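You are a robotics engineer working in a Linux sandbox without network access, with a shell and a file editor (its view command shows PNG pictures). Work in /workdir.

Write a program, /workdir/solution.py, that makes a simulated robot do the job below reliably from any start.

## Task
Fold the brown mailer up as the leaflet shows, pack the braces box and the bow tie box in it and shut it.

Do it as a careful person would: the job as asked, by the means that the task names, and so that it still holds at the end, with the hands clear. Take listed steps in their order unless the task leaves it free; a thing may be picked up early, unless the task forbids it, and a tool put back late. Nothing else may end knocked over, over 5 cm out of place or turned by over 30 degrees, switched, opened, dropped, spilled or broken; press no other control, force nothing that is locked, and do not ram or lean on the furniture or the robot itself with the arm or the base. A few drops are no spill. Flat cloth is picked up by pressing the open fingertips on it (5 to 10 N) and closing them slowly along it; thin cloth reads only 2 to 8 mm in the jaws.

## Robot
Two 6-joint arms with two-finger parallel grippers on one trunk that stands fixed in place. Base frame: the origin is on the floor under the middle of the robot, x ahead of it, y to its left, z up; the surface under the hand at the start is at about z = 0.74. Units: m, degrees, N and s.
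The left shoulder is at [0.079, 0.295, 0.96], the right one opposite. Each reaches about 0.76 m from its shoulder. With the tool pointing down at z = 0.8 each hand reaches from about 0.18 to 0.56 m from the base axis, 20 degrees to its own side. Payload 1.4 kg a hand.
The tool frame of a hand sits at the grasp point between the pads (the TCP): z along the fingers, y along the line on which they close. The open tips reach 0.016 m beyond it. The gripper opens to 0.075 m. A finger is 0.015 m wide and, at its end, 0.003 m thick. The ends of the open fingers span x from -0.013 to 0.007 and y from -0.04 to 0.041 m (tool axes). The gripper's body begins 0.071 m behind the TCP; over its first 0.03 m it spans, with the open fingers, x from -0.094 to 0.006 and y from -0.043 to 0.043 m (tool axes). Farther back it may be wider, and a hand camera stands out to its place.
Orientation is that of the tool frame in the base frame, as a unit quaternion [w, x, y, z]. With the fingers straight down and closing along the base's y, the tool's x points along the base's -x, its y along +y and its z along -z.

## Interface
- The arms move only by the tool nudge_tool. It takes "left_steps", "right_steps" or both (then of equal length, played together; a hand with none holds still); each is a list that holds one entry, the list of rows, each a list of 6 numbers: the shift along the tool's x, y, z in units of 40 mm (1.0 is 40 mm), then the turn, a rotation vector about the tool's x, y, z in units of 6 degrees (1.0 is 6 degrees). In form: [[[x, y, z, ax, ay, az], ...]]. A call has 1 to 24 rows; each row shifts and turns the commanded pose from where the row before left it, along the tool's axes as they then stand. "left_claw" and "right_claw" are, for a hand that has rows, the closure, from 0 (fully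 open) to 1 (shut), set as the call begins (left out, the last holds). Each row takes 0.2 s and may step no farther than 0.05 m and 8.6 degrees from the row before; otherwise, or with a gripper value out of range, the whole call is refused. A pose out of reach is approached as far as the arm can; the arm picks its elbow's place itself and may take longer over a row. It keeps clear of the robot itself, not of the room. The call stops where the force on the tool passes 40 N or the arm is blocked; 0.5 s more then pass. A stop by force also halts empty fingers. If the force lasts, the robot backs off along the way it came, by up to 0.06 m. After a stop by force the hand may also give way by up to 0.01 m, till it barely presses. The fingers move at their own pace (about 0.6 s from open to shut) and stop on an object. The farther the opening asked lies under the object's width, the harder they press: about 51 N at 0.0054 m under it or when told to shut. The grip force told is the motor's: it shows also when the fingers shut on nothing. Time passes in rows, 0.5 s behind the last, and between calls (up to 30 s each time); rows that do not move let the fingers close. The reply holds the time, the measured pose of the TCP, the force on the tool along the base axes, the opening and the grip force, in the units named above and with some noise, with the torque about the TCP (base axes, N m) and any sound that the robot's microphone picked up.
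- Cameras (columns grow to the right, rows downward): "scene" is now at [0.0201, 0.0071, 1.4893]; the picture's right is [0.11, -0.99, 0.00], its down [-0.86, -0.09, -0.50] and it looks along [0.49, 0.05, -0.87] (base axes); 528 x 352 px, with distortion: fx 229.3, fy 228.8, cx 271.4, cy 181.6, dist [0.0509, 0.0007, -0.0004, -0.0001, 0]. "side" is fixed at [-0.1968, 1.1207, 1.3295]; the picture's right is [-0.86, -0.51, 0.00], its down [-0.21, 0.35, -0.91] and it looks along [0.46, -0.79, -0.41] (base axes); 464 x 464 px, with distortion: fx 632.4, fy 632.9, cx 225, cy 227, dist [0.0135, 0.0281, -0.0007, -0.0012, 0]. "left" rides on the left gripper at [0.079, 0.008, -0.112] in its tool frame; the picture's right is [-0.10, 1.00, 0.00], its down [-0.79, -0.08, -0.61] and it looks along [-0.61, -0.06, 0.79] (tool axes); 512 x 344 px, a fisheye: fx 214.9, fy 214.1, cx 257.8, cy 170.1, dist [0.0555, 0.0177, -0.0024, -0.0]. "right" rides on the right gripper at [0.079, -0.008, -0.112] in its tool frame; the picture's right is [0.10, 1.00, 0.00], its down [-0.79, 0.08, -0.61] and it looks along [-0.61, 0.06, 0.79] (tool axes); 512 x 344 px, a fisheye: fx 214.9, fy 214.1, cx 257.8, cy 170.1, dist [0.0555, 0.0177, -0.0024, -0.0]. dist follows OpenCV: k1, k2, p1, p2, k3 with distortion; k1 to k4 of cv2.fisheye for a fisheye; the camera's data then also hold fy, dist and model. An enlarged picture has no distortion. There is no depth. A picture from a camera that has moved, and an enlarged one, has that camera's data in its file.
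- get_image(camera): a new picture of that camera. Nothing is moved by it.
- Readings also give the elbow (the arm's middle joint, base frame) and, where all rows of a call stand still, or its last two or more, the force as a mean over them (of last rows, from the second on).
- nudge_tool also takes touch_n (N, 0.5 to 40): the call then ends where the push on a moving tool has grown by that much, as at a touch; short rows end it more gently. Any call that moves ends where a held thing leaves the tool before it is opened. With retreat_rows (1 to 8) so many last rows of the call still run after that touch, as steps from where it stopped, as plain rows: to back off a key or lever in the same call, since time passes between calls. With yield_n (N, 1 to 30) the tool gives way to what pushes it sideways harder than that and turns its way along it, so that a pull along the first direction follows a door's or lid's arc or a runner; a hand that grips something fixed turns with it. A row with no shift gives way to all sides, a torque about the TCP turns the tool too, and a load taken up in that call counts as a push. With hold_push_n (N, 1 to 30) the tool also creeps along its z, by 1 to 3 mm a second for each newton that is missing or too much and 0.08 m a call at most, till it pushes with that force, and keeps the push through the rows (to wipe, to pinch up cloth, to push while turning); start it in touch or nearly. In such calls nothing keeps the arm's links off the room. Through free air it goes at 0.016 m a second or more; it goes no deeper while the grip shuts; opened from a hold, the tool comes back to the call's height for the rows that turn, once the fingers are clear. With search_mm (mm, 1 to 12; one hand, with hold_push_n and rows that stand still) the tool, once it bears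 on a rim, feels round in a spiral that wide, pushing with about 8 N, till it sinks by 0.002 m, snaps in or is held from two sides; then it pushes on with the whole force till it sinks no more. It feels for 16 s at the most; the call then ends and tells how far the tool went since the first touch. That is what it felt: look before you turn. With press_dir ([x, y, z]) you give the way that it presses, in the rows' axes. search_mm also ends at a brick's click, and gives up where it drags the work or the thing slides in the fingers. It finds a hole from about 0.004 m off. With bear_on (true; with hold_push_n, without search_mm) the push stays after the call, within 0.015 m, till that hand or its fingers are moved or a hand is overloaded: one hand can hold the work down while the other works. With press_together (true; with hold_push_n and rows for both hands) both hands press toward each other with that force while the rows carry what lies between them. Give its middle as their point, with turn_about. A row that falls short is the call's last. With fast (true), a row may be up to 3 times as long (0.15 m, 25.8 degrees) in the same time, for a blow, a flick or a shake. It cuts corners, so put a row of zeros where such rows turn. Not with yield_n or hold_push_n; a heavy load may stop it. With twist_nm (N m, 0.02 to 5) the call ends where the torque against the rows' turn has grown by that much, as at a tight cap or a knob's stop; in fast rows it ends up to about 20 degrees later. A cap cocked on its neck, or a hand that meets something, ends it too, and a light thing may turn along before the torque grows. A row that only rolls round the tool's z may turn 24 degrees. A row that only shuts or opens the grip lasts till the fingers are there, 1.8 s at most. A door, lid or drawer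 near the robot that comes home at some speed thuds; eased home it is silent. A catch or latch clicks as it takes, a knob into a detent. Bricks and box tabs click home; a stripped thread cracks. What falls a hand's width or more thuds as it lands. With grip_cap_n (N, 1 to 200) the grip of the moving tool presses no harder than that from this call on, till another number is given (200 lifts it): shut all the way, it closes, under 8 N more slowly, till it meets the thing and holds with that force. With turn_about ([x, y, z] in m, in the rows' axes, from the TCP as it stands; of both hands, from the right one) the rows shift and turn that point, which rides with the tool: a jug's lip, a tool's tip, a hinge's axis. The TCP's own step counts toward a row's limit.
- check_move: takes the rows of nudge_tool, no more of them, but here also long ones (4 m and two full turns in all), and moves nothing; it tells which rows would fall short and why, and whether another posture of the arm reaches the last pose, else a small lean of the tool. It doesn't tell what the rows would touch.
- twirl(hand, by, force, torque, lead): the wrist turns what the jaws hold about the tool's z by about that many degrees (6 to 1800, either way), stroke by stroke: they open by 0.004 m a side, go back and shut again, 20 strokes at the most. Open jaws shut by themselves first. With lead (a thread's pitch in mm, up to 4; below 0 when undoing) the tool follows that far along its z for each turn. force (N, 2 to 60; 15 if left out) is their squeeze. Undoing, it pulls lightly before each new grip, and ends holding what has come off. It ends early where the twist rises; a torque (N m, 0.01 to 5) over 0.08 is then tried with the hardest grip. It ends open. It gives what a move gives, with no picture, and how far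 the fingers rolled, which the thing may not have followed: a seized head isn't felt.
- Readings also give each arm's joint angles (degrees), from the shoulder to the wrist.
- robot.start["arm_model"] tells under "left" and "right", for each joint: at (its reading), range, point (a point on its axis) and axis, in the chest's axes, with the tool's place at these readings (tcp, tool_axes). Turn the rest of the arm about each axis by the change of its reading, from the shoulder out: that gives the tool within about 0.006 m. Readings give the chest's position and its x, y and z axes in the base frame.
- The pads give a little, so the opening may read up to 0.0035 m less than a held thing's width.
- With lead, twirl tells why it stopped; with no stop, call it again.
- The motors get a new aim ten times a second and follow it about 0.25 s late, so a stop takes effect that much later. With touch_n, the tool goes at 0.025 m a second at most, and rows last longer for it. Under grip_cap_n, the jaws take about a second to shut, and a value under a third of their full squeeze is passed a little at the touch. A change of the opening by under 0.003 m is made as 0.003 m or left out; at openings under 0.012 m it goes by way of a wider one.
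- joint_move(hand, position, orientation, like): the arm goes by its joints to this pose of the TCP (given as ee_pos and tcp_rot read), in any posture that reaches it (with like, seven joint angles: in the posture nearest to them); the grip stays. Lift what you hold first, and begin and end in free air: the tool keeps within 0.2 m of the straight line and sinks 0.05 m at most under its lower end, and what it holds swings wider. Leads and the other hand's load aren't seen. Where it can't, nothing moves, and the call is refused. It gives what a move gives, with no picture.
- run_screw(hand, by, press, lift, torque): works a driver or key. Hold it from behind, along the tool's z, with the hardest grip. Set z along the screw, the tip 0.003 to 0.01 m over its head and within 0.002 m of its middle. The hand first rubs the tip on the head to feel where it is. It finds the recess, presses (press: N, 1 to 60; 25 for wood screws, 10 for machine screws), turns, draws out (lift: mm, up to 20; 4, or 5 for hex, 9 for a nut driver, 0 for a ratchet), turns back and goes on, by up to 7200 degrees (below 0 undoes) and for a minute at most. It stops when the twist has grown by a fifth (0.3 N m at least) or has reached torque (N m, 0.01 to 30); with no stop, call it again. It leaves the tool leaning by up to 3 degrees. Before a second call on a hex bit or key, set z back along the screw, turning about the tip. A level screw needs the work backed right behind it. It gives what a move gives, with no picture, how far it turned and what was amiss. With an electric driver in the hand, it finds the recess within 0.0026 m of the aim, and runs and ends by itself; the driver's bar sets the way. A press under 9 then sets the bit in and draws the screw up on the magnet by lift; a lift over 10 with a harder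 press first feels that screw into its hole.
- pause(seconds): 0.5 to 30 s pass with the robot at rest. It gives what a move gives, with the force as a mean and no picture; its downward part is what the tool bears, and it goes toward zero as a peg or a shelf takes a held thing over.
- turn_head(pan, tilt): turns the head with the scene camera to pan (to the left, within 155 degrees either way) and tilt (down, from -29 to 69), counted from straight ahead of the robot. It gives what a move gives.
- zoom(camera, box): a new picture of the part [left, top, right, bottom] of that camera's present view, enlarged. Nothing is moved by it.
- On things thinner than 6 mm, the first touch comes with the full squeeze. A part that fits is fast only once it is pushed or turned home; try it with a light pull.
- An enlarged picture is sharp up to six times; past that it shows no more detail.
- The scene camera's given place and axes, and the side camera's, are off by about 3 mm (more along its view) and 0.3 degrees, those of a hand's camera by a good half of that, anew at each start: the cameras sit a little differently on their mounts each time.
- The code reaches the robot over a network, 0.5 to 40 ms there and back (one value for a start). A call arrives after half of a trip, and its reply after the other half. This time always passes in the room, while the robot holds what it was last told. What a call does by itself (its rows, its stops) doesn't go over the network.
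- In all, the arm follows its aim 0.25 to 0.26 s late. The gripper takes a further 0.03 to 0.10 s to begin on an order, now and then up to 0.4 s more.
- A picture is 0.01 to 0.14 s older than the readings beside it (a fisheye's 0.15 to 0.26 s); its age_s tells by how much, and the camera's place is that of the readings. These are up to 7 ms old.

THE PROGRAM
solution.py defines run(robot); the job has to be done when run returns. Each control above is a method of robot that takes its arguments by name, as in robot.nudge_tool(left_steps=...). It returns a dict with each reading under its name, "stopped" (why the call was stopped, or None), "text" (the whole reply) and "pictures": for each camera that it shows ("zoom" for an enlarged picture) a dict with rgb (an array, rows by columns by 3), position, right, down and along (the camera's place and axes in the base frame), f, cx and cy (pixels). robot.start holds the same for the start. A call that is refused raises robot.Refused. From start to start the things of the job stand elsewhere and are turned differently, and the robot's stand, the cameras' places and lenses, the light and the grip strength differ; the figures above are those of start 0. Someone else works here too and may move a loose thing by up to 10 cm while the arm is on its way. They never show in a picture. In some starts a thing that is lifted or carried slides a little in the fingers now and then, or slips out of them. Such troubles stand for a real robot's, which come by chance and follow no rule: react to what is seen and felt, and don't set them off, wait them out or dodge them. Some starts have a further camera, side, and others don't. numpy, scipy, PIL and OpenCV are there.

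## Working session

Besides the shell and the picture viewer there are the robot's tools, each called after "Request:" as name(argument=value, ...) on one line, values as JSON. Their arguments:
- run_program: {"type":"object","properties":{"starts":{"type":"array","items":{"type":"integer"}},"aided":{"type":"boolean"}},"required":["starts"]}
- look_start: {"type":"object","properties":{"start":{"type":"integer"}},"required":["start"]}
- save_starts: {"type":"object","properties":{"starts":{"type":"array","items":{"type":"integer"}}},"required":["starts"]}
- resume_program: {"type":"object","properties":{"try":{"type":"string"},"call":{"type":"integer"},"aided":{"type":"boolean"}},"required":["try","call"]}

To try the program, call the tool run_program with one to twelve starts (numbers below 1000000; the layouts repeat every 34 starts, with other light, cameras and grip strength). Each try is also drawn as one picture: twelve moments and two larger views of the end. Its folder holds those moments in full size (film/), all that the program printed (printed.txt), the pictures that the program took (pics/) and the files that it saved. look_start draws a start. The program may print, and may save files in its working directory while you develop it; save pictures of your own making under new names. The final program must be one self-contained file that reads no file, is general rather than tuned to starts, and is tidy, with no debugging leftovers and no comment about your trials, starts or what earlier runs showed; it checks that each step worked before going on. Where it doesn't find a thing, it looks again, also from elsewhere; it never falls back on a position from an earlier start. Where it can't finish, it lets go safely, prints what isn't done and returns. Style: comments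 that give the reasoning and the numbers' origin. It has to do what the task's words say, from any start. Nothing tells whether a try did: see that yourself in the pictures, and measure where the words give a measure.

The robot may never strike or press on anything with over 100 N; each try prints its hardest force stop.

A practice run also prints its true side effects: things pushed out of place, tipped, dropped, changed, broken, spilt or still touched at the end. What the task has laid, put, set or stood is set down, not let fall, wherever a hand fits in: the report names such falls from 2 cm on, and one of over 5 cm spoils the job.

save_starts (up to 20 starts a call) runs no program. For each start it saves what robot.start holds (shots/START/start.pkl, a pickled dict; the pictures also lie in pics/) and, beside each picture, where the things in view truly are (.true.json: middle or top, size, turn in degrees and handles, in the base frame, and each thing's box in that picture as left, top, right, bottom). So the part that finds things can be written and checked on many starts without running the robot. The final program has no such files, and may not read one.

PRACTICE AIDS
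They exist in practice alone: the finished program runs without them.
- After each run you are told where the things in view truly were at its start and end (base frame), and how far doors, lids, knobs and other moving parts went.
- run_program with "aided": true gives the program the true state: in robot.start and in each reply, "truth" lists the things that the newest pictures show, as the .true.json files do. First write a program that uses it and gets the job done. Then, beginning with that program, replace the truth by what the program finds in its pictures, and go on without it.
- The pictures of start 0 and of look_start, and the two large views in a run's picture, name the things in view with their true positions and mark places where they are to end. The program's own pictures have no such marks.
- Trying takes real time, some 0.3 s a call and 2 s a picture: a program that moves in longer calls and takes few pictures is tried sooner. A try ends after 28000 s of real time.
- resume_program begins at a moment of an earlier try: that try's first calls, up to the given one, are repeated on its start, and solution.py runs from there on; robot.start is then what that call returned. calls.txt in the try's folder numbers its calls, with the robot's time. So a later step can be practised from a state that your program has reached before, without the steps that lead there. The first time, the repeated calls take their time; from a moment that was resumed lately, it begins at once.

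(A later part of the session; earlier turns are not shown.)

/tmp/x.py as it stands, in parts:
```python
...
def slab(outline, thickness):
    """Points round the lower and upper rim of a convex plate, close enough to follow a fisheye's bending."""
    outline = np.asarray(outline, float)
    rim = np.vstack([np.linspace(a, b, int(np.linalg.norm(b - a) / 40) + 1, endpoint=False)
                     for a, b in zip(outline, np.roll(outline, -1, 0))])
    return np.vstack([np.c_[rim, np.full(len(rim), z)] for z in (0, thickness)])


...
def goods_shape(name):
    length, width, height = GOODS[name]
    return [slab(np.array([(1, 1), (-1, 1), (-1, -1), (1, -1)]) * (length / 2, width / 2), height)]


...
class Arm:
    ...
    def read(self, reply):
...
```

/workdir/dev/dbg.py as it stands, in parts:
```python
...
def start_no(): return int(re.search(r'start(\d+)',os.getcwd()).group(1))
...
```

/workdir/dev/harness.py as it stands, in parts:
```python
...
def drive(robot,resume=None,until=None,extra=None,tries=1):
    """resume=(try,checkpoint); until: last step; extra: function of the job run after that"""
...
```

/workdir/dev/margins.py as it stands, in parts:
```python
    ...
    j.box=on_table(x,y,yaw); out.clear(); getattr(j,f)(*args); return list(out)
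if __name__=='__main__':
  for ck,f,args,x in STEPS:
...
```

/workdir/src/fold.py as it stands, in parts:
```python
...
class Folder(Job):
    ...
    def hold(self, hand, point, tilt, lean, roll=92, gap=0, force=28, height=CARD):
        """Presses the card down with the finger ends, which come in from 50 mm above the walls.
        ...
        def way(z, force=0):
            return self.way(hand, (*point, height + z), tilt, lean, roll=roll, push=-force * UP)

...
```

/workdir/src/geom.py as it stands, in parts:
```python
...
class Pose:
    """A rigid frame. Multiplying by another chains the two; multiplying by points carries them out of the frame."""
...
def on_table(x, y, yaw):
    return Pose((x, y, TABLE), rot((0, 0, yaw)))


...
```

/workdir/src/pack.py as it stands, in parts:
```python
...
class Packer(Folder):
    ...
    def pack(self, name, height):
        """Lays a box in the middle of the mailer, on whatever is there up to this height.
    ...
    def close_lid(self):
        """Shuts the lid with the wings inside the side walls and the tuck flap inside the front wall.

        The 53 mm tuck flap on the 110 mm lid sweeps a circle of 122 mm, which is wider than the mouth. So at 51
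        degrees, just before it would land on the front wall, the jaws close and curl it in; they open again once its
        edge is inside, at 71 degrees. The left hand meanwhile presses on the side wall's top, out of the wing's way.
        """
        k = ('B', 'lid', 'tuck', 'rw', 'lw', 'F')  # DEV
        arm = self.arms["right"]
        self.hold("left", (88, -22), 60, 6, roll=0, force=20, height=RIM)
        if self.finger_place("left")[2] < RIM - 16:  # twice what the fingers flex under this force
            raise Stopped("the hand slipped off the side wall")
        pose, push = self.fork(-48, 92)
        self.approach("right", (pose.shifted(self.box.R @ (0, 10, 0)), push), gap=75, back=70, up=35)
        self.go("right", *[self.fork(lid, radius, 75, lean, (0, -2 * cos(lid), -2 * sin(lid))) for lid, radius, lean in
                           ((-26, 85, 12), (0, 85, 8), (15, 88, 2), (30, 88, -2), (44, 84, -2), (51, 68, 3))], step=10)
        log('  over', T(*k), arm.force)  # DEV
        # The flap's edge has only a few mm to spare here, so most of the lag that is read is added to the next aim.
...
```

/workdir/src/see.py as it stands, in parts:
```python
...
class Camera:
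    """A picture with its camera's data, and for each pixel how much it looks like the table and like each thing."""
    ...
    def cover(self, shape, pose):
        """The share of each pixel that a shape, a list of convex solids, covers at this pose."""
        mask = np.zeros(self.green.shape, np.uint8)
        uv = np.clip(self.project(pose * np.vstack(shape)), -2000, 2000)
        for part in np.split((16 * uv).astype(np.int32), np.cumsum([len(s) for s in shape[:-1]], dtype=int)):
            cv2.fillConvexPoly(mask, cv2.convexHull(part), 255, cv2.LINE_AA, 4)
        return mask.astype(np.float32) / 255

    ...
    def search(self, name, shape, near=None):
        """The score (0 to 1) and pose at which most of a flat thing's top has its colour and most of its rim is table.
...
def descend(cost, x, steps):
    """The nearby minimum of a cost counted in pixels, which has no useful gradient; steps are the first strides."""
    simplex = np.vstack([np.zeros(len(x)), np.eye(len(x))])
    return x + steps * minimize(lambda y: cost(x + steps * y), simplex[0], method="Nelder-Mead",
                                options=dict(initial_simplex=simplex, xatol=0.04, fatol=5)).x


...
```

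```bash
cd /workdir && cp -r src src_bak14 && grep -E '^==|share|down|TROUBLE|STOPPED' runs/117_start85/log.txt | tail -22 | cut -c1-220; ls runs/117_start85/ | head -80 | tr '\n' ' '; cat dev/dbg.py | head -80
```

```text
== ear_left_front call 311 t 443
== ear_right_front call 333 t 487
== sq_front call 333 t 487
== ear_left_back call 363 t 540
== ear_right_back call 385 t 585
== sq_back call 385 t 585
== side_right call 459 t 684
== side_left call 515 t 768
== wing_right call 547 t 819
== wing_left call 570 t 858
== tuck call 591 t 895
  share braces box 0.0
  down True right 51.7 [ 1.8 -0.   9.6] [385,-1,0 y-90 t0]  [0.384, -0.004, 0.753] 3
  share braces box 0.34
== pack1 call 609 t 926
  share bow tie box 0.0
  down False left 38.6 [  4.2 -16.1  87.2] [385,-1,0 y-90 t0]  [0.37, 0.046, 0.794] 27
  share bow tie box 0.26
== pack2 call 625 t 950
  TROUBLE the fingers missed the right wall ['bring:148']
  TROUBLE the fingers missed the right wall ['bring:148']
STOPPED close it did not hold in 3 tries []
calls.txt ck_back.pkl ck_calibrate.pkl ck_cock.pkl ck_ear_left_back.pkl ck_ear_left_front.pkl ck_ear_right_back.pkl ck_ear_right_front.pkl ck_front.pkl ck_pack1.pkl ck_pack2.pkl ck_park1.pkl ck_park2.pkl ck_place.pkl ck_recal.pkl ck_side_left.pkl ck_side_right.pkl ck_sq_back.pkl ck_sq_front.pkl ck_start_back.pkl ck_start_front.pkl ck_survey.pkl ck_tuck.pkl ck_wing_left.pkl ck_wing_right.pkl d_008.pkl d_060.pkl d_104.pkl d_113.pkl d_165.pkl d_202.pkl d_225.pkl d_248.pkl d_266.pkl d_280.pkl d_295.pkl d_311.pkl d_333.pkl d_348.pkl d_363.pkl d_385.pkl d_459.pkl d_515.pkl d_527.pkl d_547.pkl d_570.pkl d_591.pkl d_609.pkl d_625.pkl d_646.pkl d_654.pkl d_668.pkl d_682.pkl film film.png log.txt pics printed.txt solution.py import sys,os,json,pickle,re; sys.path.insert(0,'/workdir/src')
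from see import *
np.set_printoptions(precision=1,suppress=True,linewidth=200)
LOG=open('log.txt','w')
def log(*a): print(*a,file=LOG,flush=True)
AB={'front wall':'F','back wall':'B','lid':'lid','tuck flap':'tuck'}
for s_,c_ in (('left','l'),('right','r')):
    for n_,a_ in (('front ear','fe'),('back ear','be'),('outer wall','o'),('wall top','t'),('inner wall','i'),('lid wing','w')): AB[s_+' '+n_]=c_+a_
class Spy:
    """wraps the robot: keeps truth, logs odd replies"""
    watch=True
    def __init__(s,r):
        s.r=r; s.start={**pickle.load(open(f'/workdir/shots/{start_no()%34}/start.pkl','rb')),**r.start} if 'arm_model' not in r.start else r.start; s.Refused=r.Refused; s.n=0; s.T={}; s.seen=[]; s.note(r.start); s.cams={}; s.last=r.start
    def note(s,r):
        if 'truth' in r:
            s.seen=[t['name'].replace('brown mailer ','') for t in r['truth']]
            s.T.update(zip(s.seen,r['truth']))
    def __getattr__(s,name):
        def f(**k):
            b=s.T.get('brown mailer'); s.n+=1; r=getattr(s.r,name)(**k); s.note(r); c=s.T.get('brown mailer')
            if b and c and s.watch:
                d=1000*(np.array(c['centre'])-b['centre'])
                if np.linalg.norm(d)>4 or abs(wrap(c['yaw']-b['yaw']))>2:
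                    import inspect; log('   ~~',s.n,name,d.round(),c['yaw']-b['yaw'],'/'.join(f'{f.function}:{f.lineno}' for f in inspect.stack()[::-1] if f.filename.endswith(('job.py','fold.py','pack.py')) and f.function!='go'))
            if name in('nudge_tool','joint_move','pause'):
                s.last=r
                ex=[l for l in r['text'].split('\n') if l.strip() and not l.startswith(('time','left_','right_','chest','head','left joints','right joints','stops so far'))]
                if 'held thing' in (r['stopped'] or '') and len(ex)<2: return r
                if ex or r['stopped']: log('   >>',s.n,(r['stopped'] or '')[:70],[e[:90] for e in ex if not e.startswith('stopped')])
            return r
        return f
    def A(s,*ks):
        d={AB[n]:s.T[n]['now'] for n in s.seen if n in AB}
        return ' '.join(f"{k}={d[k]:.0f}" if k in d else k+'=?' for k in (ks or sorted(d)))
    def a(s,k):
        return [s.T[n]['now'] for n in s.T if AB.get(n)==k][0]
    def box(s):
        t=s.T['brown mailer']; return f"c={np.array(t['centre'])*1000} yaw={t['yaw']} tilt={t['tilt']}"
    def snap(s,cam,P=None,rad=150,name=None):
        if cam not in s.cams or P is None or cam in HANDS: p=s.get_image(camera=cam)['pictures'][cam]; s.cams[cam]=Camera(p)
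        if P is not None:
            c=s.cams[cam]; u,v=c.project(P)[0]; r=rad*c.f[0]/np.linalg.norm(P-c.pose.p); H,W=c.rgb.shape[:2]; w=r*W/H
            p=s.zoom(camera=cam,box=[float(max(0,u-w)),float(max(0,v-r)),float(min(W,u+w)),float(min(H,v+r))])['pictures']['zoom']
        if name: cv2.imwrite(name+'.png',p['rgb'][:,:,::-1])
        return p
def start_no(): return int(re.search(r'start(\d+)',os.getcwd()).group(1))
DOWN=np.diag([-1.,1,-1])
def rest(h): return Pose((300,420*(1 if h=='left' else -1),1000),DOWN)
def views(arm,B,n=8):
    C=[]
    for dx,dy in ((-60,60),(40,60),(-60,-40),(40,-40),(0,0)):
        for yaw in range(-160,161,40):
            for tilt in ((0,0),(0,35),(35,0),(-35,0),(0,-25)):
                R=rot((0,0,yaw))@DOWN@rot((*tilt,0)); P=Pose(B.p+(dx,dy*arm.side,110),R)
                c=P*(79,0,-112); al=R@(-0.61,0,0.79)
                if al[2]>-0.55 or np.linalg.norm(c+al*(TABLE-c[2])/al[2]-B*(0,30,0))>120 or (P*(-44,0,-190))[0]<240: continue
                q,miss=arm.joints_for(P,arm.first_guess(P))
                if miss<1 and arm.margin(q)>8: C.append((q,P))
    Q=np.array([c[0] for c in C])*(2,2,2,1,1,.5); I=[int(np.argmin(np.linalg.norm(Q-Q.mean(0),axis=1)))]
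    while len(I)<n: I.append(int(np.argmax(np.linalg.norm(Q[:,None]-Q[I],axis=2).min(1))))
    return [C[i][1] for i in sorted(I,key=lambda i:C[i][0][5])]
def setup(robot):
    r=Spy(robot); H=Hands(r); f=f'/workdir/dev/cal{start_no()}.pkl'
    for h in HANDS: H.jump(h,rest(h))
    if 'dry' in os.getcwd() and not os.path.exists(f):
        t=r.T['brown mailer']; return r,H,on_table(t['centre'][0]*1000,t['centre'][1]*1000,t['yaw'])
    if not os.path.exists(f):
        t=r.T['brown mailer']; B=on_table(t['centre'][0]*1000,t['centre'][1]*1000,t['yaw']); S=[]
        for h in HANDS:
            for P in views(H.arms[h],B):
                H.jump(h,P); H.call('pause',seconds=0.5); s=Sight(H.arms[h],H.call('get_image',camera=h)['pictures'][h])
                if s.match(B): S.append(s)
            H.jump(h,rest(h))
        B,cost=calibrate(H.arms,S,B); log('cal',len(S),cost,B.p,B.yaw)
        pickle.dump(({h:H.arms[h].error for h in HANDS},B),open(f,'wb'))
    e,B=pickle.load(open(f,'rb'))
    for h in HANDS: H.arms[h].error=e[h]; H.jump(h,rest(h))
    return r,H,B
TIP=vec(1.5,0,16)
def at(B,p,z,x,off=TIP):
```

```bash
cd /workdir && python3 - <<'E'
s=open('src/pack.py').read()
s=s.replace('''edge is inside, at 71 degrees. The left hand meanwhile presses on the side wall's top, out of the wing's way.
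''','''edge is inside, at 71 degrees. The left hand meanwhile presses on the side wall's top. It lies nearly level,
        out of the wing's way, and so bears with a finger's flank: a finger's end could wedge itself in the crease.
''')
s=s.replace('self.hold("left", (88, -22), 60, 6, roll=0, force=20, height=RIM)','self.hold("left", (89, -22), 76, 6, roll=0, force=20, height=RIM)')
open('src/pack.py','w').write(s)
E
grep -E '^== pack2' runs/117_start*/log.txt
cat > solution.py <<'E'
import sys; sys.path[:0]=['/workdir/dev']
from harness import *
def run(robot): drive(robot,resume=(f'117_start{start_no()}','pack2'),tries=3)
E
```

```text
runs/117_start83/log.txt:== pack2 call 599 t 919
runs/117_start84/log.txt:== pack2 call 572 t 886
runs/117_start85/log.txt:== pack2 call 625 t 950
runs/117_start86/log.txt:== pack2 call 608 t 923
runs/117_start87/log.txt:== pack2 call 643 t 984
runs/117_start88/log.txt:== pack2 call 612 t 918
runs/117_start89/log.txt:== pack2 call 602 t 922
runs/117_start90/log.txt:== pack2 call 580 t 909
runs/117_start91/log.txt:== pack2 call 585 t 898
runs/117_start92/log.txt:== pack2 call 609 t 934
runs/117_start93/log.txt:== pack2 call 624 t 953
runs/117_start94/log.txt:== pack2 call 602 t 924
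```

Request:
resume_program(try="117_start88", call=612, aided=true)

```text
start 88: the program ran to its end; ended at 966 s after 30 calls; force stops 0; side effects: none; picture: runs/126_start88/film.png
truly, at the start (base frame, m): brown mailer middle [0.427, 0.084, 0.741], turned -65.0 degrees; braces box middle [0.435, -0.225, 0.749], turned -173.0 degrees; brown mailer inside top [0.431, 0.086, 0.743], turned -65.0 degrees; bow tie box middle [0.479, 0.365, 0.749], turned 11.0 degrees; brown mailer right front ear middle [0.397, -0.056, 0.741], turned to -0.0 degrees (shut 90.0, open 0.0); brown mailer front wall middle [0.348, 0.047, 0.741], turned to 0.0 degrees (shut 90.0, open 0.0); brown mailer right outer wall middle [0.479, -0.029, 0.741], turned to -0.0 degrees (shut 90.0, open 0.0); brown mailer left front ear middle [0.301, 0.152, 0.741], turned to -0.0 degrees (shut 90.0, open 0.0); brown mailer right wall top middle [0.493, -0.059, 0.741], turned to 0.0 degrees (shut 90.0, open 0.0); brown mailer right inner wall middle [0.507, -0.09, 0.741], turned to 0.0 degrees (shut 90.0, open 0.0); brown mailer left outer wall middle [0.375, 0.196, 0.741], turned to -0.0 degrees (shut 90.0, open 0.0); brown mailer left inner wall middle [0.347, 0.257, 0.741], turned to 0.0 degrees (shut 90.0, open 0.0); brown mailer right back ear middle [0.553, 0.016, 0.741], turned to 0.0 degrees (shut 90.0, open 0.0); brown mailer back wall middle [0.506, 0.121, 0.741], turned to -0.0 degrees (shut 90.0, open 0.0); brown mailer left wall top middle [0.361, 0.227, 0.741], turned to 0.0 degrees (shut 90.0, open 0.0); brown mailer left back ear middle [0.456, 0.224, 0.741], turned to 0.0 degrees (shut 90.0, open 0.0)
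truly, at the end (base frame, m): brown mailer middle [0.384, -0.002, 0.741], turned -91.0 degrees; bow tie box middle [0.384, -0.001, 0.77], turned -91.0 degrees; brown mailer right wall top middle [0.382, -0.093, 0.803], turned to 83.0 degrees (shut 90.0, open 0.0); brown mailer left wall top middle [0.385, 0.088, 0.803], turned to 82.5 degrees (shut 90.0, open 0.0); brown mailer right outer wall middle [0.382, -0.096, 0.772], turned to 89.6 degrees (shut 90.0, open 0.0); brown mailer left outer wall middle [0.385, 0.091, 0.772], turned to 89.6 degrees (shut 90.0, open 0.0); brown mailer right inner wall middle [0.382, -0.089, 0.773], turned to 96.3 degrees (shut 90.0, open 0.0); brown mailer left inner wall middle [0.385, 0.084, 0.773], turned to 96.8 degrees (shut 90.0, open 0.0); brown mailer right lid wing middle [0.383, -0.083, 0.778], turned to 93.0 degrees (shut 90.0, open 0.0); brown mailer left lid wing middle [0.385, 0.078, 0.778], turned to 93.4 degrees (shut 90.0, open 0.0); brown mailer right back ear middle [0.413, -0.093, 0.77], turned to 89.5 degrees (shut 90.0, open 0.0)
truly, parts that move: brown mailer right front ear turns from 90 (shut) to 0 (open) degrees: -0 at the start, -0 to -0 on the way, -0 at the end; brown mailer front wall turns from 90 (shut) to 0 (open) degrees: 0 at the start, 0 to 89.6 on the way, 89.2 at the end; brown mailer right outer wall turns from 90 (shut) to 0 (open) degrees: -0 at the start, -0 to 89.6 on the way, 89.6 at the end; brown mailer left front ear turns from 90 (shut) to 0 (open) degrees: -0 at the start, -0 to -0 on the way, -0 at the end; brown mailer right wall top turns from 90 (shut) to 0 (open) degrees: 0 at the start, 0 to 83 on the way, 83 at the end; brown mailer right inner wall turns from 90 (shut)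 to 0 (open) degrees: 0 at the start, 0 to 96.3 on the way, 96.3 at the end; brown mailer left outer wall turns from 90 (shut) to 0 (open) degrees: -0 at the start, -0 to 89.7 on the way, 89.6 at the end; brown mailer left inner wall turns from 90 (shut) to 0 (open) degrees: 0 at the start, 0 to 97 on the way, 96.8 at the end
```

```bash
cd /workdir && d=$(ls -d runs/1[2-9]*_start* | tail -1); echo $d; cut -c1-170 $d/log.txt
```

```text
runs/126_start88
  track [387.5   0.2 -90.1] [390,0,0 y-90 t0]  
  lit 91.9
  hold [ 89.3 -21.6  60.1] [-1.1 -0.3 18.4]
  over [390,0,0 y-91 t0] B=91 lid=46 tuck=84 rw=93 lw=94 F=90 [2.6 1.3 2. ]
   51 [390,-1,0 y-91 t0] B=91 lid=49 tuck=92 rw=93 lw=94 F=90 [-2.6 -1.4  2. ] 58 [1.8 2.2 1.4]
   51 [390,-1,0 y-91 t0] B=91 lid=51 tuck=110 rw=93 lw=94 F=90 [-1.   0.   2.9] 44 [4.6 2.  1.9]
   57 [390,-1,0 y-91 t0] B=91 lid=58 tuck=114 rw=93 lw=94 F=90 [1.2 1.1 3.2] 44 [3.3 2.  3.9]
   64 [390,-1,0 y-91 t0] B=91 lid=66 tuck=114 rw=93 lw=94 F=90 [-0.8  2.1  3.1] 44 [2.1 2.6 4.6]
   71 [390,-1,0 y-91 t0] B=91 lid=73 tuck=115 rw=93 lw=94 F=90 [-0.9 -0.1  3.7] 44 [1.6 2.5 5.6]
   76 [390,-1,0 y-91 t0] B=91 lid=74 tuck=105 rw=93 lw=94 F=90 [-2.6 -1.6  3.5] 49 [-2.6  0.9  2.4]
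   80 [390,-1,0 y-91 t0] B=91 lid=74 tuck=101 rw=93 lw=94 F=90 [-1.5 -2.7  2.8] 56 [-7.9 -2.9  0.1]
   84 [390,-1,0 y-91 t0] B=91 lid=76 tuck=100 rw=93 lw=94 F=90 [-0.5 -1.4  3. ] 70 [-12.   -5.1  -0. ]
  tucked [384,-2,0 y-91 t0] B=91 lid=74 tuck=102 rw=93 lw=93 F=89
  track [386.8  -1.5 -90.9] [384,-2,0 y-91 t0]  
  hold [  4.7 -38.3  56.1] [-0.8  0.  18.1]
  pressed home [384,-2,0 y-91 t0] B=91 lid=91 tuck=88 rw=93 lw=93 F=89
  end [384,-2,0 y-91 t0] B=91 lid=91 tuck=88 rw=93 lw=93 F=89
  track [380.4  -1.4 -90.1] [384,-2,0 y-91 t0]  lid=92/91
  lit 112.2
== close call 642 t 966
```

```bash
cd /workdir && W=110 dev/S 117 '^   (80|84) |tucked' | head -60
```

```text
[83] close call 628 t 966  
   80 [386,-7,0 y-92 t0] B=91 lid=75 tuck=101 rw=93 lw=94 F=89 [-3.  -4.   2.1] 56 [-10.6  -3.5   0.9]
   84 [386,-7,0 y-92 t0] B=91 lid=76 tuck=101 rw=93 lw=94 F=89 [ 0.  -2.7  1.6] 70 [-14.3  -6.   -0.2]
  tucked [376,-9,0 y-94 t0] B=91 lid=78 tuck=99 rw=93 lw=94 F=89
[84] close call 601 t 934  
   80 [387,5,0 y-91 t0] B=90 lid=75 tuck=101 rw=93 lw=95 F=90 [-1.4 -2.5  3.5] 56 [-11.6  -4.9   1.3]
   84 [387,5,0 y-91 t0] B=90 lid=76 tuck=101 rw=93 lw=95 F=90 [ 0.8 -1.9  1.9] 70 [-14.7  -7.   -0.1]
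  tucked [379,2,0 y-91 t0] B=91 lid=78 tuck=99 rw=93 lw=94 F=89
[85] pack2 call 625 t 950 STOPPED close it did not hold in 3 tries [] 
   80 [355,-5,0 y-100 t0] B=91 lid=21 tuck=102 rw=93 lw=93 F=90 [ 3.3 -3.  14.2] 58 [-12.7  -0.5 -17. ]
   84 [355,-5,0 y-100 t0] B=91 lid=28 tuck=96 rw=93 lw=93 F=90 [ 5.8 -3.9 12.7] 71 [-12.9  -2.6 -12.6]
  tucked [323,-6,0 y-93 t0] B=89 lid=14 tuck=86 rw=93 lw=92 F=90
[86] close call 637 t 972  
   80 [379,0,0 y-89 t0] B=91 lid=73 tuck=102 rw=93 lw=94 F=90 [-0.4 -4.2  2.7] 57 [-5.9 -1.  -0.4]
   84 [379,0,0 y-89 t0] B=91 lid=77 tuck=100 rw=93 lw=94 F=90 [-0.5 -1.6  2.9] 71 [-9.4 -5.3 -0. ]
  tucked [374,-1,0 y-90 t0] B=91 lid=76 tuck=100 rw=93 lw=94 F=89
[87] close call 672 t 1032  
   80 [381,1,0 y-91 t0] B=90 lid=76 tuck=100 rw=94 lw=93 F=90 [-1.3 -2.   3.2] 56 [-10.3  -3.6   1.4]
   84 [381,1,0 y-91 t0] B=91 lid=77 tuck=100 rw=94 lw=93 F=90 [ 2.3 -0.8  2.2] 71 [-15.4  -6.1   0.5]
  tucked [371,-1,0 y-90 t0] B=91 lid=74 tuck=101 rw=94 lw=93 F=89
[88] pack2 call 612 t 918 STOPPED close it did not hold in 3 tries [] 
   80 [389,-1,0 y-91 t0] B=91 lid=71 tuck=103 rw=93 lw=94 F=90 [ 0.3 -2.6  2.5] 56 [-6.3 -0.7 -1.2]
   84 [388,-1,0 y-91 t0] B=91 lid=78 tuck=100 rw=93 lw=94 F=90 [ 0.7 -1.7  2.5] 70 [-4.4 -2.9 -0. ]
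  tucked [0,368,-638 y30 t98] B=91 lid=74 tuck=101 rw=88 lw=93 F=89
[89] close call 631 t 971  
   80 [388,-3,0 y-91 t0] B=90 lid=76 tuck=100 rw=94 lw=93 F=90 [-2.  -2.6  4.4] 56 [-8.7 -2.1  1.2]
   84 [388,-3,0 y-91 t0] B=91 lid=75 tuck=101 rw=94 lw=93 F=90 [-1.1 -2.8  3. ] 71 [-15.1  -4.1   0. ]
  tucked [381,-4,0 y-92 t0] B=91 lid=74 tuck=102 rw=94 lw=93 F=89
[90] close call 609 t 957  
   80 [392,-5,0 y-90 t0] B=91 lid=72 tuck=102 rw=93 lw=93 F=90 [-1.4 -2.9  1.3] 56 [-10.3  -4.4  -0.3]
   84 [392,-5,0 y-90 t0] B=91 lid=75 tuck=101 rw=93 lw=93 F=90 [ 1.6 -0.8  2.2] 70 [-11.8  -7.4  -0.3]
  tucked [384,-7,0 y-91 t0] B=91 lid=75 tuck=101 rw=93 lw=93 F=89
[91] close call 614 t 946  
   80 [384,4,0 y-92 t0] B=91 lid=74 tuck=102 rw=94 lw=93 F=90 [-2.6 -3.2  3.6] 56 [-6.8 -1.3  0.7]
   84 [384,4,0 y-92 t0] B=91 lid=77 tuck=100 rw=94 lw=93 F=90 [-0.8 -2.9  1.6] 70 [-10.   -4.6   0.3]
  tucked [377,3,0 y-92 t0] B=91 lid=74 tuck=102 rw=94 lw=93 F=89
[92] close call 638 t 983  
   80 [391,-4,0 y-92 t0] B=91 lid=74 tuck=101 rw=93 lw=94 F=90 [-2.8 -3.3  2.6] 56 [-9.1 -3.8  0.4]
   84 [391,-4,0 y-92 t0] B=91 lid=76 tuck=101 rw=93 lw=94 F=90 [ 0.1 -1.6  1.4] 70 [-12.6  -6.4  -0.6]
  tucked [385,-6,0 y-91 t0] B=91 lid=75 tuck=101 rw=93 lw=94 F=89
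[93] close call 653 t 1000  
   80 [378,4,0 y-90 t0] B=90 lid=76 tuck=100 rw=93 lw=94 F=90 [-2.7 -4.1  3.3] 56 [-10.7  -3.1   1.1]
   84 [378,4,0 y-90 t0] B=90 lid=76 tuck=101 rw=93 lw=94 F=90 [-0.8 -3.5  1.8] 70 [-15.1  -5.5   0.5]
  tucked [367,1,0 y-90 t0] B=91 lid=73 tuck=102 rw=93 lw=94 F=89
[94] close call 631 t 973  
   80 [394,12,0 y-92 t0] B=91 lid=76 tuck=100 rw=94 lw=92 F=90 [-3.1 -4.7  3.2] 56 [-8.3 -2.7  1.7]
   84 [394,12,0 y-92 t0] B=91 lid=76 tuck=101 rw=94 lw=92 F=90 [-1.1 -3.1  1.4] 70 [-14.2  -6.1   0.3]
  tucked [386,10,0 y-92 t0] B=91 lid=90 tuck=90 rw=94 lw=92 F=89
```

```bash
cd /workdir && cat > dev/inbox.py <<'E'
import sys,glob,re,pickle,time; sys.path[:0]=['/workdir/src']
from pack import *
np.set_printoptions(precision=1,suppress=True,linewidth=200)
def load(f):
    d=pickle.load(open(f,'rb')); P=d['pose']
    cam=Camera(dict(rgb=d['rgb'],f=d['f'][0],fy=d['f'][1],cx=d['centre'][0],cy=d['centre'][1],position=P.p/1000,right=P.R[:,0],down=P.R[:,1],along=P.R[:,2]))
    return d,cam
def truth(d,name):
    t,g=d['true'],d['goods'][name]; B=on_table(1000*t['centre'][0],1000*t['centre'][1],t['yaw'])
    return np.r_[B.inv()*(1000*vec(*g['centre'])),(g['yaw']-t['yaw']+90)%180-90,g['tilt']]
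def cases(pat):
    for lg in sorted(glob.glob(f'/workdir/runs/{pat}/log.txt')):
        s=open(lg).read()
        for ck,name,h in (('pack1','braces box',3),('pack2','bow tie box',21)):
            m=re.search(f'== {ck} call (\\d+)',s)
            if m:
                f=lg.replace('log.txt',f'd_{int(m[1]):03d}.pkl')
                try: yield lg.split('/')[-2],name,h,*load(f)
                except FileNotFoundError: pass
def free(cam,box,name,height):
    half,shape=GOODS[name][0]/2,goods_shape(name)
    gain=cam.looks_like[name]-cam.table-0.3
    def lying(x,y,yaw,tilt): return box*Pose((x,y,height*(abs(x)<90)+half*abs(sin(tilt))),rot((0,tilt,0))@rot(yaw*UP))
    cost=lambda x:-np.vdot(gain,cam.cover(shape,lying(*x)))
    x=vec(*min(product(range(-140,141,20),(-20,0,20),(0,),(-30,0,30)),key=cost))
    for size in (1,0.3): x=descend(cost,x,size*vec(6,6,4,8))
    P=lying(*x); share=np.average(cam.looks_like[name],weights=cam.cover(shape,P))
    return np.r_[box.inv()*(P*(0,0,9)),x[2:]],share
if __name__=='__main__':
    E={n:[] for n in GOODS}
    for pat in sys.argv[1:]:
        for run,name,h,d,cam in cases(pat):
            t0=time.time(); x,share=free(cam,d['box'],name,h); t=truth(d,name); E[name].append(np.r_[x-t,10*share])
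            if abs(x[4])>8 or abs(x-t)[:3].max()>6 or share<0.8: print(run,name,x,t,round(share,2),round(time.time()-t0,1))
    for n,e in E.items(): e=np.array(e); print(n,len(e),'mean',e.mean(0),'sd',e.std(0),'min',e.min(0),'max',e.max(0))
E
python3 dev/inbox.py '11[057]_*' '10[189]_*'
```

```text
110_start60 braces box [ 4.2  6.5 12.   0.3  0. ] [ 5.  -0.1 12.   1.   0. ] 0.77 0.0
110_start60 bow tie box [-3.1  5.3 30.1  1.7 -0.1] [-2.9  3.1 30.   0.   0. ] 0.71 0.0
110_start61 braces box [ 3.1  7.4 12.1 -1.8  0.1] [ 3.  2. 12.  0.  0.] 0.69 0.0
110_start61 bow tie box [-4.4  2.  31.5  2.2  1.6] [-5.  1. 30.  0.  0.] 0.76 0.0
110_start62 braces box [ 3.1  5.2 12.1 -0.3  0.1] [ 3.  -0.9 12.  -1.   0. ] 0.77 0.0
110_start62 bow tie box [ 0.8  3.6 30.   0.3 -0. ] [-0.  1. 30. -1.  0.] 0.69 0.0
110_start64 braces box [ 3.1  4.6 12.  -2.2  0. ] [ 4.  -0.9 12.   0.   0. ] 0.78 0.0
110_start64 bow tie box [-2.5  4.8 30.1  0.3 -0.1] [-2.  1. 30.  0.  0.] 0.67 0.0
110_start65 braces box [ 4.8  5.4 12.2  0.6 -0.2] [ 4.2 -2.8 12.   0.   0. ] 0.72 0.0
110_start65 bow tie box [-3.1  1.3 30.   1.1 -0. ] [-2.8 -3.2 30.   0.   0. ] 0.67 0.0
110_start66 braces box [ 0.9  5.  12.1  1.2  0.1] [ 1. -1. 12.  0.  0.] 0.73 0.0
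110_start66 bow tie box [-2.   3.9 30.1  1.2  0.2] [-2.  1. 30.  0.  0.] 0.72 0.0
110_start67 braces box [ 0.8  6.  12.1 -0.8  0.1] [ 1. -2. 12.  0.  0.] 0.81 0.0
110_start67 bow tie box [ 1.4  0.9 30.2  1.8 -0.2] [ 2. -3. 30.  0.  0.] 0.7 0.0
110_start68 braces box [ 2.4  6.4 12.1  0.8  0.1] [ 3.  -1.1 12.   1.   0. ] 0.72 0.0
110_start68 bow tie box [-3.8  3.3 30.1  0.5  0.1] [-3.   0.1 30.   0.   0. ] 0.69 0.0
110_start69 braces box [ 1.6  7.  12.1  0.7  0.1] [ 2. -1. 12.  0.  0.] 0.64 0.0
110_start69 bow tie box [-6.3  3.1 30.   0.7  0. ] [-6.  -1.1 30.   0.   0. ] 0.69 0.0
110_start70 braces box [ 1.2  9.2 12.  -0.8  0. ] [ 1.  1. 12.  0.  0.] 0.68 0.0
110_start70 bow tie box [-3.1 -1.2 30.  -1.9 -0. ] [-3.  -2.1 30.  -1.   0. ] 0.73 0.0
110_start71 braces box [ 0.9  3.7 12.2  0.1 -0.2] [-0.1 -3.  12.   0.   0. ] 0.71 0.0
110_start71 bow tie box [-1.   2.1 30.3  1.6  0.3] [-2.1 -1.9 30.   0.   0. ] 0.67 0.0
110_start72 braces box [ 4.2  5.1 12.2  0.3 -0.1] [ 4.1 -1.9 12.   0.   0. ] 0.75 0.0
110_start72 bow tie box [-2.3  3.4 30.1 -0.3 -0.1] [-2.   0.9 30.   0.   0. ] 0.69 0.0
115_start73 braces box [-0.   7.  12.3  0.6 -0.3] [ 1. -1. 12.  0.  0.] 0.72 0.0
115_start73 bow tie box [-2.  -0.4 30.1  1.2 -0.1] [-2. -1. 30.  0.  0.] 0.74 0.0
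115_start74 braces box [ 4.   5.  12.2 -0.2 -0.2] [ 4.  -2.1 12.   0.   0. ] 0.78 0.1
115_start74 bow tie box [-2.1  1.7 30.   0.9  0. ] [-3.  -1.9 30.   1.   0. ] 0.7 0.0
115_start75 braces box [ 5.4  4.9 12.2 -0.8  0.2] [ 5.1 -1.7 12.   0.   0. ] 0.78 0.0
115_start75 bow tie box [ 1.   3.6 30.   1.3  0. ] [ 1.   0.1 30.   0.   0. ] 0.65 0.0
115_start76 braces box [ 5.4  6.1 12.1  0.4 -0.1] [ 5.1 -1.8 12.   0.   0. ] 0.74 0.0
115_start76 bow tie box [-3.4  1.2 30.1  0.3  0.1] [-3.  -1.1 30.   0.   0. ] 0.74 0.0
115_start78 braces box [ 1.5  6.1 12.  -0.2 -0. ] [ 2.  0. 12.  0.  0.] 0.8 0.0
115_start78 bow tie box [-2.3  4.2 30.1  0.2  0.1] [-2.  1. 30. -1.  0.] 0.69 0.0
115_start79 braces box [-0.7  5.  12.1  0.1 -0.1] [-1.1 -3.  12.   0.   0. ] 0.79 0.0
115_start79 bow tie box [-4.9  2.5 30.4  1.1 -0.4] [-5.  -0.9 30.   0.   0. ] 0.7 0.0
115_start80 braces box [ 1.1  5.1 12.   0.9 -0. ] [ 1. -2. 12.  0.  0.] 0.78 0.0
115_start80 bow tie box [ 2.5  3.7 30.   0.9  0. ] [ 2. -0. 30.  0.  0.] 0.67 0.0
115_start81 braces box [ 0.9  6.3 12.2  0.2 -0.2] [ 1. -1. 12. -1.  0.] 0.78 0.0
115_start81 bow tie box [-3.1  0.5 30.1 -0.7  0.1] [-3.  -2.1 30.  -1.   0. ] 0.74 0.0
115_start82 braces box [ 2.   1.7 12.   0.3 -0. ] [ 1.9 -3.  12.  -1.   0. ] 0.78 0.0
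115_start82 bow tie box [ 0.3 -0.1 30.2  0.3 -0.2] [-0.1 -4.  30.  -1.   0. ] 0.68 0.0
117_start83 braces box [-2.8  2.9 12.5  2.6 -0.4] [-1.9 -3.1 12.   0.   0. ] 0.76 0.0
117_start83 bow tie box [-3.4  1.3 30.1 -0.3  0.1] [-2.9 -3.1 30.   0.   0. ] 0.66 0.0
117_start84 braces box [ 1.9  7.4 12.   0.6 -0. ] [ 1. -1. 12.  0.  0.] 0.74 0.0
117_start84 bow tie box [ 0.7  0.4 30.  -2.2  0. ] [ 0. -1. 30.  0.  0.] 0.68 0.0
117_start85 braces box [ 3.   4.1 12.   0.6 -0. ] [ 3. -1. 12.  1.  0.] 0.79 0.0
117_start85 bow tie box [-46.2 -16.   56.8   0.8  30.7] [-47. -15.  54.   0.  27.] 0.77 0.0
117_start86 braces box [ 2.   5.  13.3  1.2  1.2] [ 2.  -1.1 12.   0.   0. ] 0.79 0.0
117_start86 bow tie box [ 1.3  2.7 30.4  0.7 -0.4] [ 1. -0. 30.  0.  0.] 0.75 0.0
117_start87 braces box [-0.3  6.6 12.   1.1  0. ] [-0. -1. 12.  0.  0.] 0.79 0.0
117_start87 bow tie box [-1.7  2.2 30.2  1.4  0.2] [-2. -1. 30.  0.  0.] 0.71 0.0
117_start88 braces box [ 2.6  4.  13.6 -1.4 -1.6] [ 3. -1. 12.  0.  0.] 0.79 0.0
117_start88 bow tie box [-1.1  5.2 30.2  0.4  0.2] [-1.  0. 30.  0.  0.] 0.68 0.0
117_start89 braces box [-0.2  7.6 12.2 -1.2  0.2] [-1. -1. 12.  0.  0.] 0.77 0.0
117_start89 bow tie box [-3.2  0.7 30.  -0.5  0. ] [-4. -3. 30. -1.  0.] 0.68 0.0
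117_start90 braces box [ 2.4  5.9 12.  -1.2 -0. ] [ 3.  -2.1 12.  -1.   0. ] 0.69 0.0
117_start90 bow tie box [-1.   2.5 30.1  1.1  0.1] [-1. -1. 30. -1.  0.] 0.71 0.0
117_start91 braces box [-0.1  6.1 12.   0.1 -0. ] [ 0. -2. 12.  0.  0.] 0.77 0.0
117_start91 bow tie box [-2.5  2.8 30.1  1.3  0.1] [-2.  0. 30.  1.  0.] 0.72 0.0
117_start92 braces box [-0.1  7.1 12.2 -0.9 -0.2] [ 0. -1. 12.  0.  0.] 0.75 0.0
117_start92 bow tie box [-3.1  2.1 30.2  0.9  0.2] [-2. -1. 30. -1.  0.] 0.65 0.0
117_start93 braces box [ 2.   5.1 12.4 -0.7  0.4] [ 1. -1. 12.  0.  0.] 0.8 0.0
117_start93 bow tie box [-1.1  3.3 30.   1.5  0. ] [-1. -1. 30. -1.  0.] 0.67 0.0
117_start94 braces box [ 1.2  6.  12.1  1.1 -0.1] [ 1. -1. 12.  0.  0.] 0.78 0.0
117_start94 bow tie box [-4.5  2.2 31.4 -0.   1.5] [-6.  0. 30.  0.  0.] 0.68 0.0
101_start34 braces box [-1.7  3.3 12.1  1.5  0.1] [-0.9 -3.  12.   1.   0. ] 0.81 0.0
101_start34 bow tie box [-1.2  4.5 30.   0.1  0. ] [-1. -0. 30.  1.  0.] 0.65 0.0
101_start35 braces box [ 2.   6.1 12.1  1.1 -0.1] [ 2.  -0.9 12.   0.   0. ] 0.65 0.0
101_start35 bow tie box [-2.7  0.2 30.1  0.9  0.1] [-2.9 -2.2 30.   0.   0. ] 0.74 0.0
101_start36 braces box [ 2.5  4.8 12.4 -1.5  0.4] [ 2.9 -1.2 12.  -1.   0. ] 0.76 0.0
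101_start36 bow tie box [-2.4  2.1 30.1 -0.2  0.1] [-2.1 -1.9 30.   0.   0. ] 0.69 0.0
101_start37 braces box [-2.6  3.1 12.2  1.1  0.2] [-3.1 -2.9 12.   0.   0. ] 0.79 0.0
101_start37 bow tie box [-0.1  1.4 30.1  0.4 -0.1] [-0. -1. 30.  0.  0.] 0.7 0.0
101_start38 braces box [ 3.2  5.7 12.4  1.5  0.3] [ 3.  -1.1 12.   1.   0. ] 0.73 0.0
101_start38 bow tie box [-1.4  4.3 30.3  0.1 -0.3] [-2.   1.1 30.   0.   0. ] 0.67 0.0
101_start39 braces box [ 0.4  4.8 12.  -0.8 -0. ] [ 1.  0. 12.  0.  0.] 0.71 0.0
101_start39 bow tie box [-1.5  2.6 30.1  1.7  0.2] [-1.  2. 30.  0.  0.] 0.73 0.0
101_start40 braces box [ 3.1  5.9 12.1 -2.5 -0.1] [ 3.  -0.1 12.   0.   0. ] 0.72 0.0
101_start40 bow tie box [ 0.3  3.6 30.1  0.3 -0.1] [ 0.  1. 30.  0.  0.] 0.7 0.0
101_start43 braces box [-1.5  4.9 12.  -0.4 -0. ] [-0.9 -4.  12.   1.   0. ] 0.75 0.0
101_start43 bow tie box [ 1.5  0.6 30.6  2.  -0.6] [ 2. -2. 30.  1.  0.] 0.67 0.0
101_start44 braces box [ 2.2  5.  12.3  1.2 -0.3] [ 2. -1. 12.  0.  0.] 0.72 0.0
101_start44 bow tie box [ 3.1  3.5 31.7 -0.4 -1.8] [ 3. -1. 30.  0.  0.] 0.69 0.0
101_start53 braces box [ 2.7  3.9 12.5  2.2 -0.5] [ 3.  -0.9 12.  -1.   0. ] 0.74 0.0
101_start53 bow tie box [-4.6  2.9 30.1  1.2  0.1] [-4.  -1.1 30.   0.   0. ] 0.66 0.0
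108_start41 braces box [ 0.6  5.9 12.5  0.2  0.4] [-0. -1. 12.  0.  0.] 0.75 0.0
108_start41 bow tie box [ 0.1  1.4 30.3 -0.3  0.3] [ 0.  0. 30.  0.  0.] 0.73 0.0
108_start42 braces box [-1.9  6.1 12.2  1.2 -0.2] [-2. -1. 12.  1.  0.] 0.8 0.0
108_start42 bow tie box [ 2.1  2.1 30.   1.2 -0. ] [ 2. -2. 30.  0.  0.] 0.73 0.0
108_start45 braces box [ 0.1  6.3 12.2 -0.1 -0.2] [ 0. -3. 12.  0.  0.] 0.74 0.0
108_start45 bow tie box [-5.4  1.3 30.1  0.9 -0.2] [-5. -3. 30.  1.  0.] 0.7 0.0
108_start46 braces box [-0.6  7.9 12.1 -1.2 -0.1] [ 0.  0. 12.  0.  0.] 0.71 0.0
108_start46 bow tie box [-4.6  1.  30.   2.1  0. ] [-4.9 -1.3 30.   0.   0. ] 0.67 0.0
108_start47 braces box [ 4.7  5.2 12.2 -2.1  0.2] [ 5.  -0.9 12.   0.   0. ] 0.64 0.0
108_start47 bow tie box [-5.4  2.2 30.2  1.9  0.2] [-5.  -0.1 30.   0.   0. ] 0.7 0.0
108_start48 braces box [ 0.3  5.2 12.1  0.6  0.1] [-0. -2. 12.  0.  0.] 0.77 0.0
108_start48 bow tie box [ 0.1  4.  30.1  1.3  0.1] [-1. -1. 30.  0.  0.] 0.67 0.0
108_start50 braces box [ 3.3  3.  12.3  2.6  0.3] [ 4.  -2.1 12.   0.   0. ] 0.77 0.0
108_start50 bow tie box [-3.5  6.5 30.3 -0.  -0.4] [-3.   2.1 30.   0.   0. ] 0.67 0.0
109_start49 braces box [-1.5  6.2 12.   1.1 -0. ] [-0.9 -1.1 12.   1.   0. ] 0.74 0.0
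109_start49 bow tie box [-0.8  2.3 30.  -0.2  0. ] [ 0.1 -2.  30.   1.   0. ] 0.69 0.0
109_start51 braces box [ 1.6  6.6 12.1 -1.  -0.1] [ 2. -1. 12.  0.  0.] 0.79 0.0
109_start51 bow tie box [ 0.3  3.3 30.1  1.6  0.1] [ 1.  0. 30.  0.  0.] 0.71 0.0
109_start52 braces box [-2.6  5.8 12.5  1.2 -0.4] [-3. -2. 12.  0.  0.] 0.76 0.0
109_start52 bow tie box [-1.8  4.1 30.1 -1.  -0.1] [-2. -1. 30.  0.  0.] 0.7 0.0
109_start54 braces box [ 2.9  7.9 12.1 -1.4  0.1] [ 2. -1. 12.  1.  0.] 0.8 0.0
109_start54 bow tie box [-2.1  2.6 30.1 -0.1  0.2] [-3.  -2.1 30.   1.   0. ] 0.72 0.0
109_start55 braces box [-1.   5.1 12.1  1.2 -0.1] [-1. -1. 12.  0.  0.] 0.74 0.0
109_start55 bow tie box [-1.5  1.9 30.1  1.   0.1] [-1. -1. 30.  0.  0.] 0.73 0.0
109_start56 braces box [ 3.3  7.3 12.1  1.3 -0.1] [ 3.  1. 12.  0.  0.] 0.75 0.0
109_start56 bow tie box [-2.2  4.9 30.1  0.3 -0.1] [-3.  1. 30.  0.  0.] 0.72 0.0
109_start57 braces box [-0.1  6.8 12.  -0.3  0. ] [-0.1 -1.  12.  -1.   0. ] 0.78 0.0
109_start57 bow tie box [-4.8  1.6 30.2  2.2 -0.2] [-4.1 -1.8 30.  -1.   0. ] 0.65 0.0
109_start58 braces box [-0.2  8.6 12.3  0.1 -0.3] [-0.1  2.  12.   1.   0. ] 0.74 0.0
109_start58 bow tie box [-1.2  3.8 30.1  0.5 -0.1] [-1.  -0.1 30.   1.   0. ] 0.7 0.0
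109_start59 braces box [ 3.   6.5 12.3 -1.1 -0.3] [ 3.  -0.9 12.   0.   0. ] 0.77 0.0
109_start59 bow tie box [-0.2  3.8 30.  -0.1 -0. ] [ 0.  0. 30.  0.  0.] 0.69 0.0
109_start63 braces box [ 2.   6.2 12.1  1.   0.1] [ 2. -2. 12.  0.  0.] 0.74 0.0
109_start63 bow tie box [-2.2  4.7 30.2 -1.1 -0.2] [-2.  2. 30.  0.  0.] 0.68 0.0
braces box 60 mean [-0.   6.9  0.2  0.1 -0.   7.5] sd [0.5 1.1 0.3 1.2 0.3 0.4] min [-1.   4.8  0.  -2.5 -1.6  6.4] max [1.  9.3 1.6 3.2 1.2 8.1]
bow tie box 60 mean [0.  3.2 0.2 0.6 0.1 7. ] sd [0.6 1.2 0.5 1.  0.6 0.3] min [-1.1 -1.   0.  -2.2 -1.8  6.5] max [1.5 5.2 2.8 3.2 3.7 7.7]
```

```bash
cd /workdir && python3 - <<'E'
import sys; sys.path[:0]=['/workdir/dev']
from inbox import *
L=[d['angles']['lid'] for pat in ('11[057]_*','10[189]_*') for run,name,h,d,cam in cases(pat)]
print('lid at packing',np.percentile(L,[0,5,50,95,100]))
import inbox
for thick in (18,1):
    inbox.goods_shape=lambda n:[slab(np.array([(1, 1), (-1, 1), (-1, -1), (1, -1)]) * np.array(GOODS[n][:2])/2, thick)+(0,0,18-thick)]
    E={n:[] for n in GOODS}
    for run,name,h,d,cam in cases('11[057]_*'):
        x,share=inbox.free(cam,d['box'],name,h); t=truth(d,name); E[name].append(np.r_[x-t,10*share])
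        if t[4]>5: print(x,t)
    for n,e in E.items(): e=np.array(e); print(thick,n,len(e),'mean',e.mean(0),'sd',e.std(0),'min',e.min(0),'max',e.max(0))
E
```

```text
lid at packing [-44.9 -44.4 -43.2 -41.2 -40.6]
[-46.2 -16.   56.8   0.8  30.7] [-47. -15.  54.   0.  27.]
18 braces box 33 mean [-0.   7.   0.2  0.1 -0.   7.6] sd [0.5 1.1 0.3 1.  0.4 0.4] min [-1.   4.8  0.  -2.2 -1.6  6.4] max [1.  8.6 1.6 2.6 1.2 8.1]
18 bow tie box 33 mean [0.1 3.  0.3 0.8 0.2 7. ] sd [0.6 1.3 0.6 0.9 0.7 0.3] min [-1.1 -1.   0.  -2.2 -0.4  6.5] max [1.5 5.2 2.8 2.5 3.7 7.7]
[-49.6 -14.8  49.9  -1.   21.9] [-47. -15.  54.   0.  27.]
1 braces box 33 mean [0.  0.5 0.2 0.2 0.1 8.6] sd [0.5 0.8 0.2 0.6 0.3 0.4] min [-0.9 -1.1  0.  -1.1 -0.4  7.2] max [0.9 2.4 1.1 1.4 1.1 9.1]
1 bow tie box 33 mean [ 0.1 -3.4  2.7  1.7  2.8  7.6] sd [0.7 1.2 2.  1.1 2.2 0.2] min [-2.6 -5.6 -4.1 -1.  -5.1  7.2] max [1.6 0.2 6.4 3.8 6.8 8.1]
```

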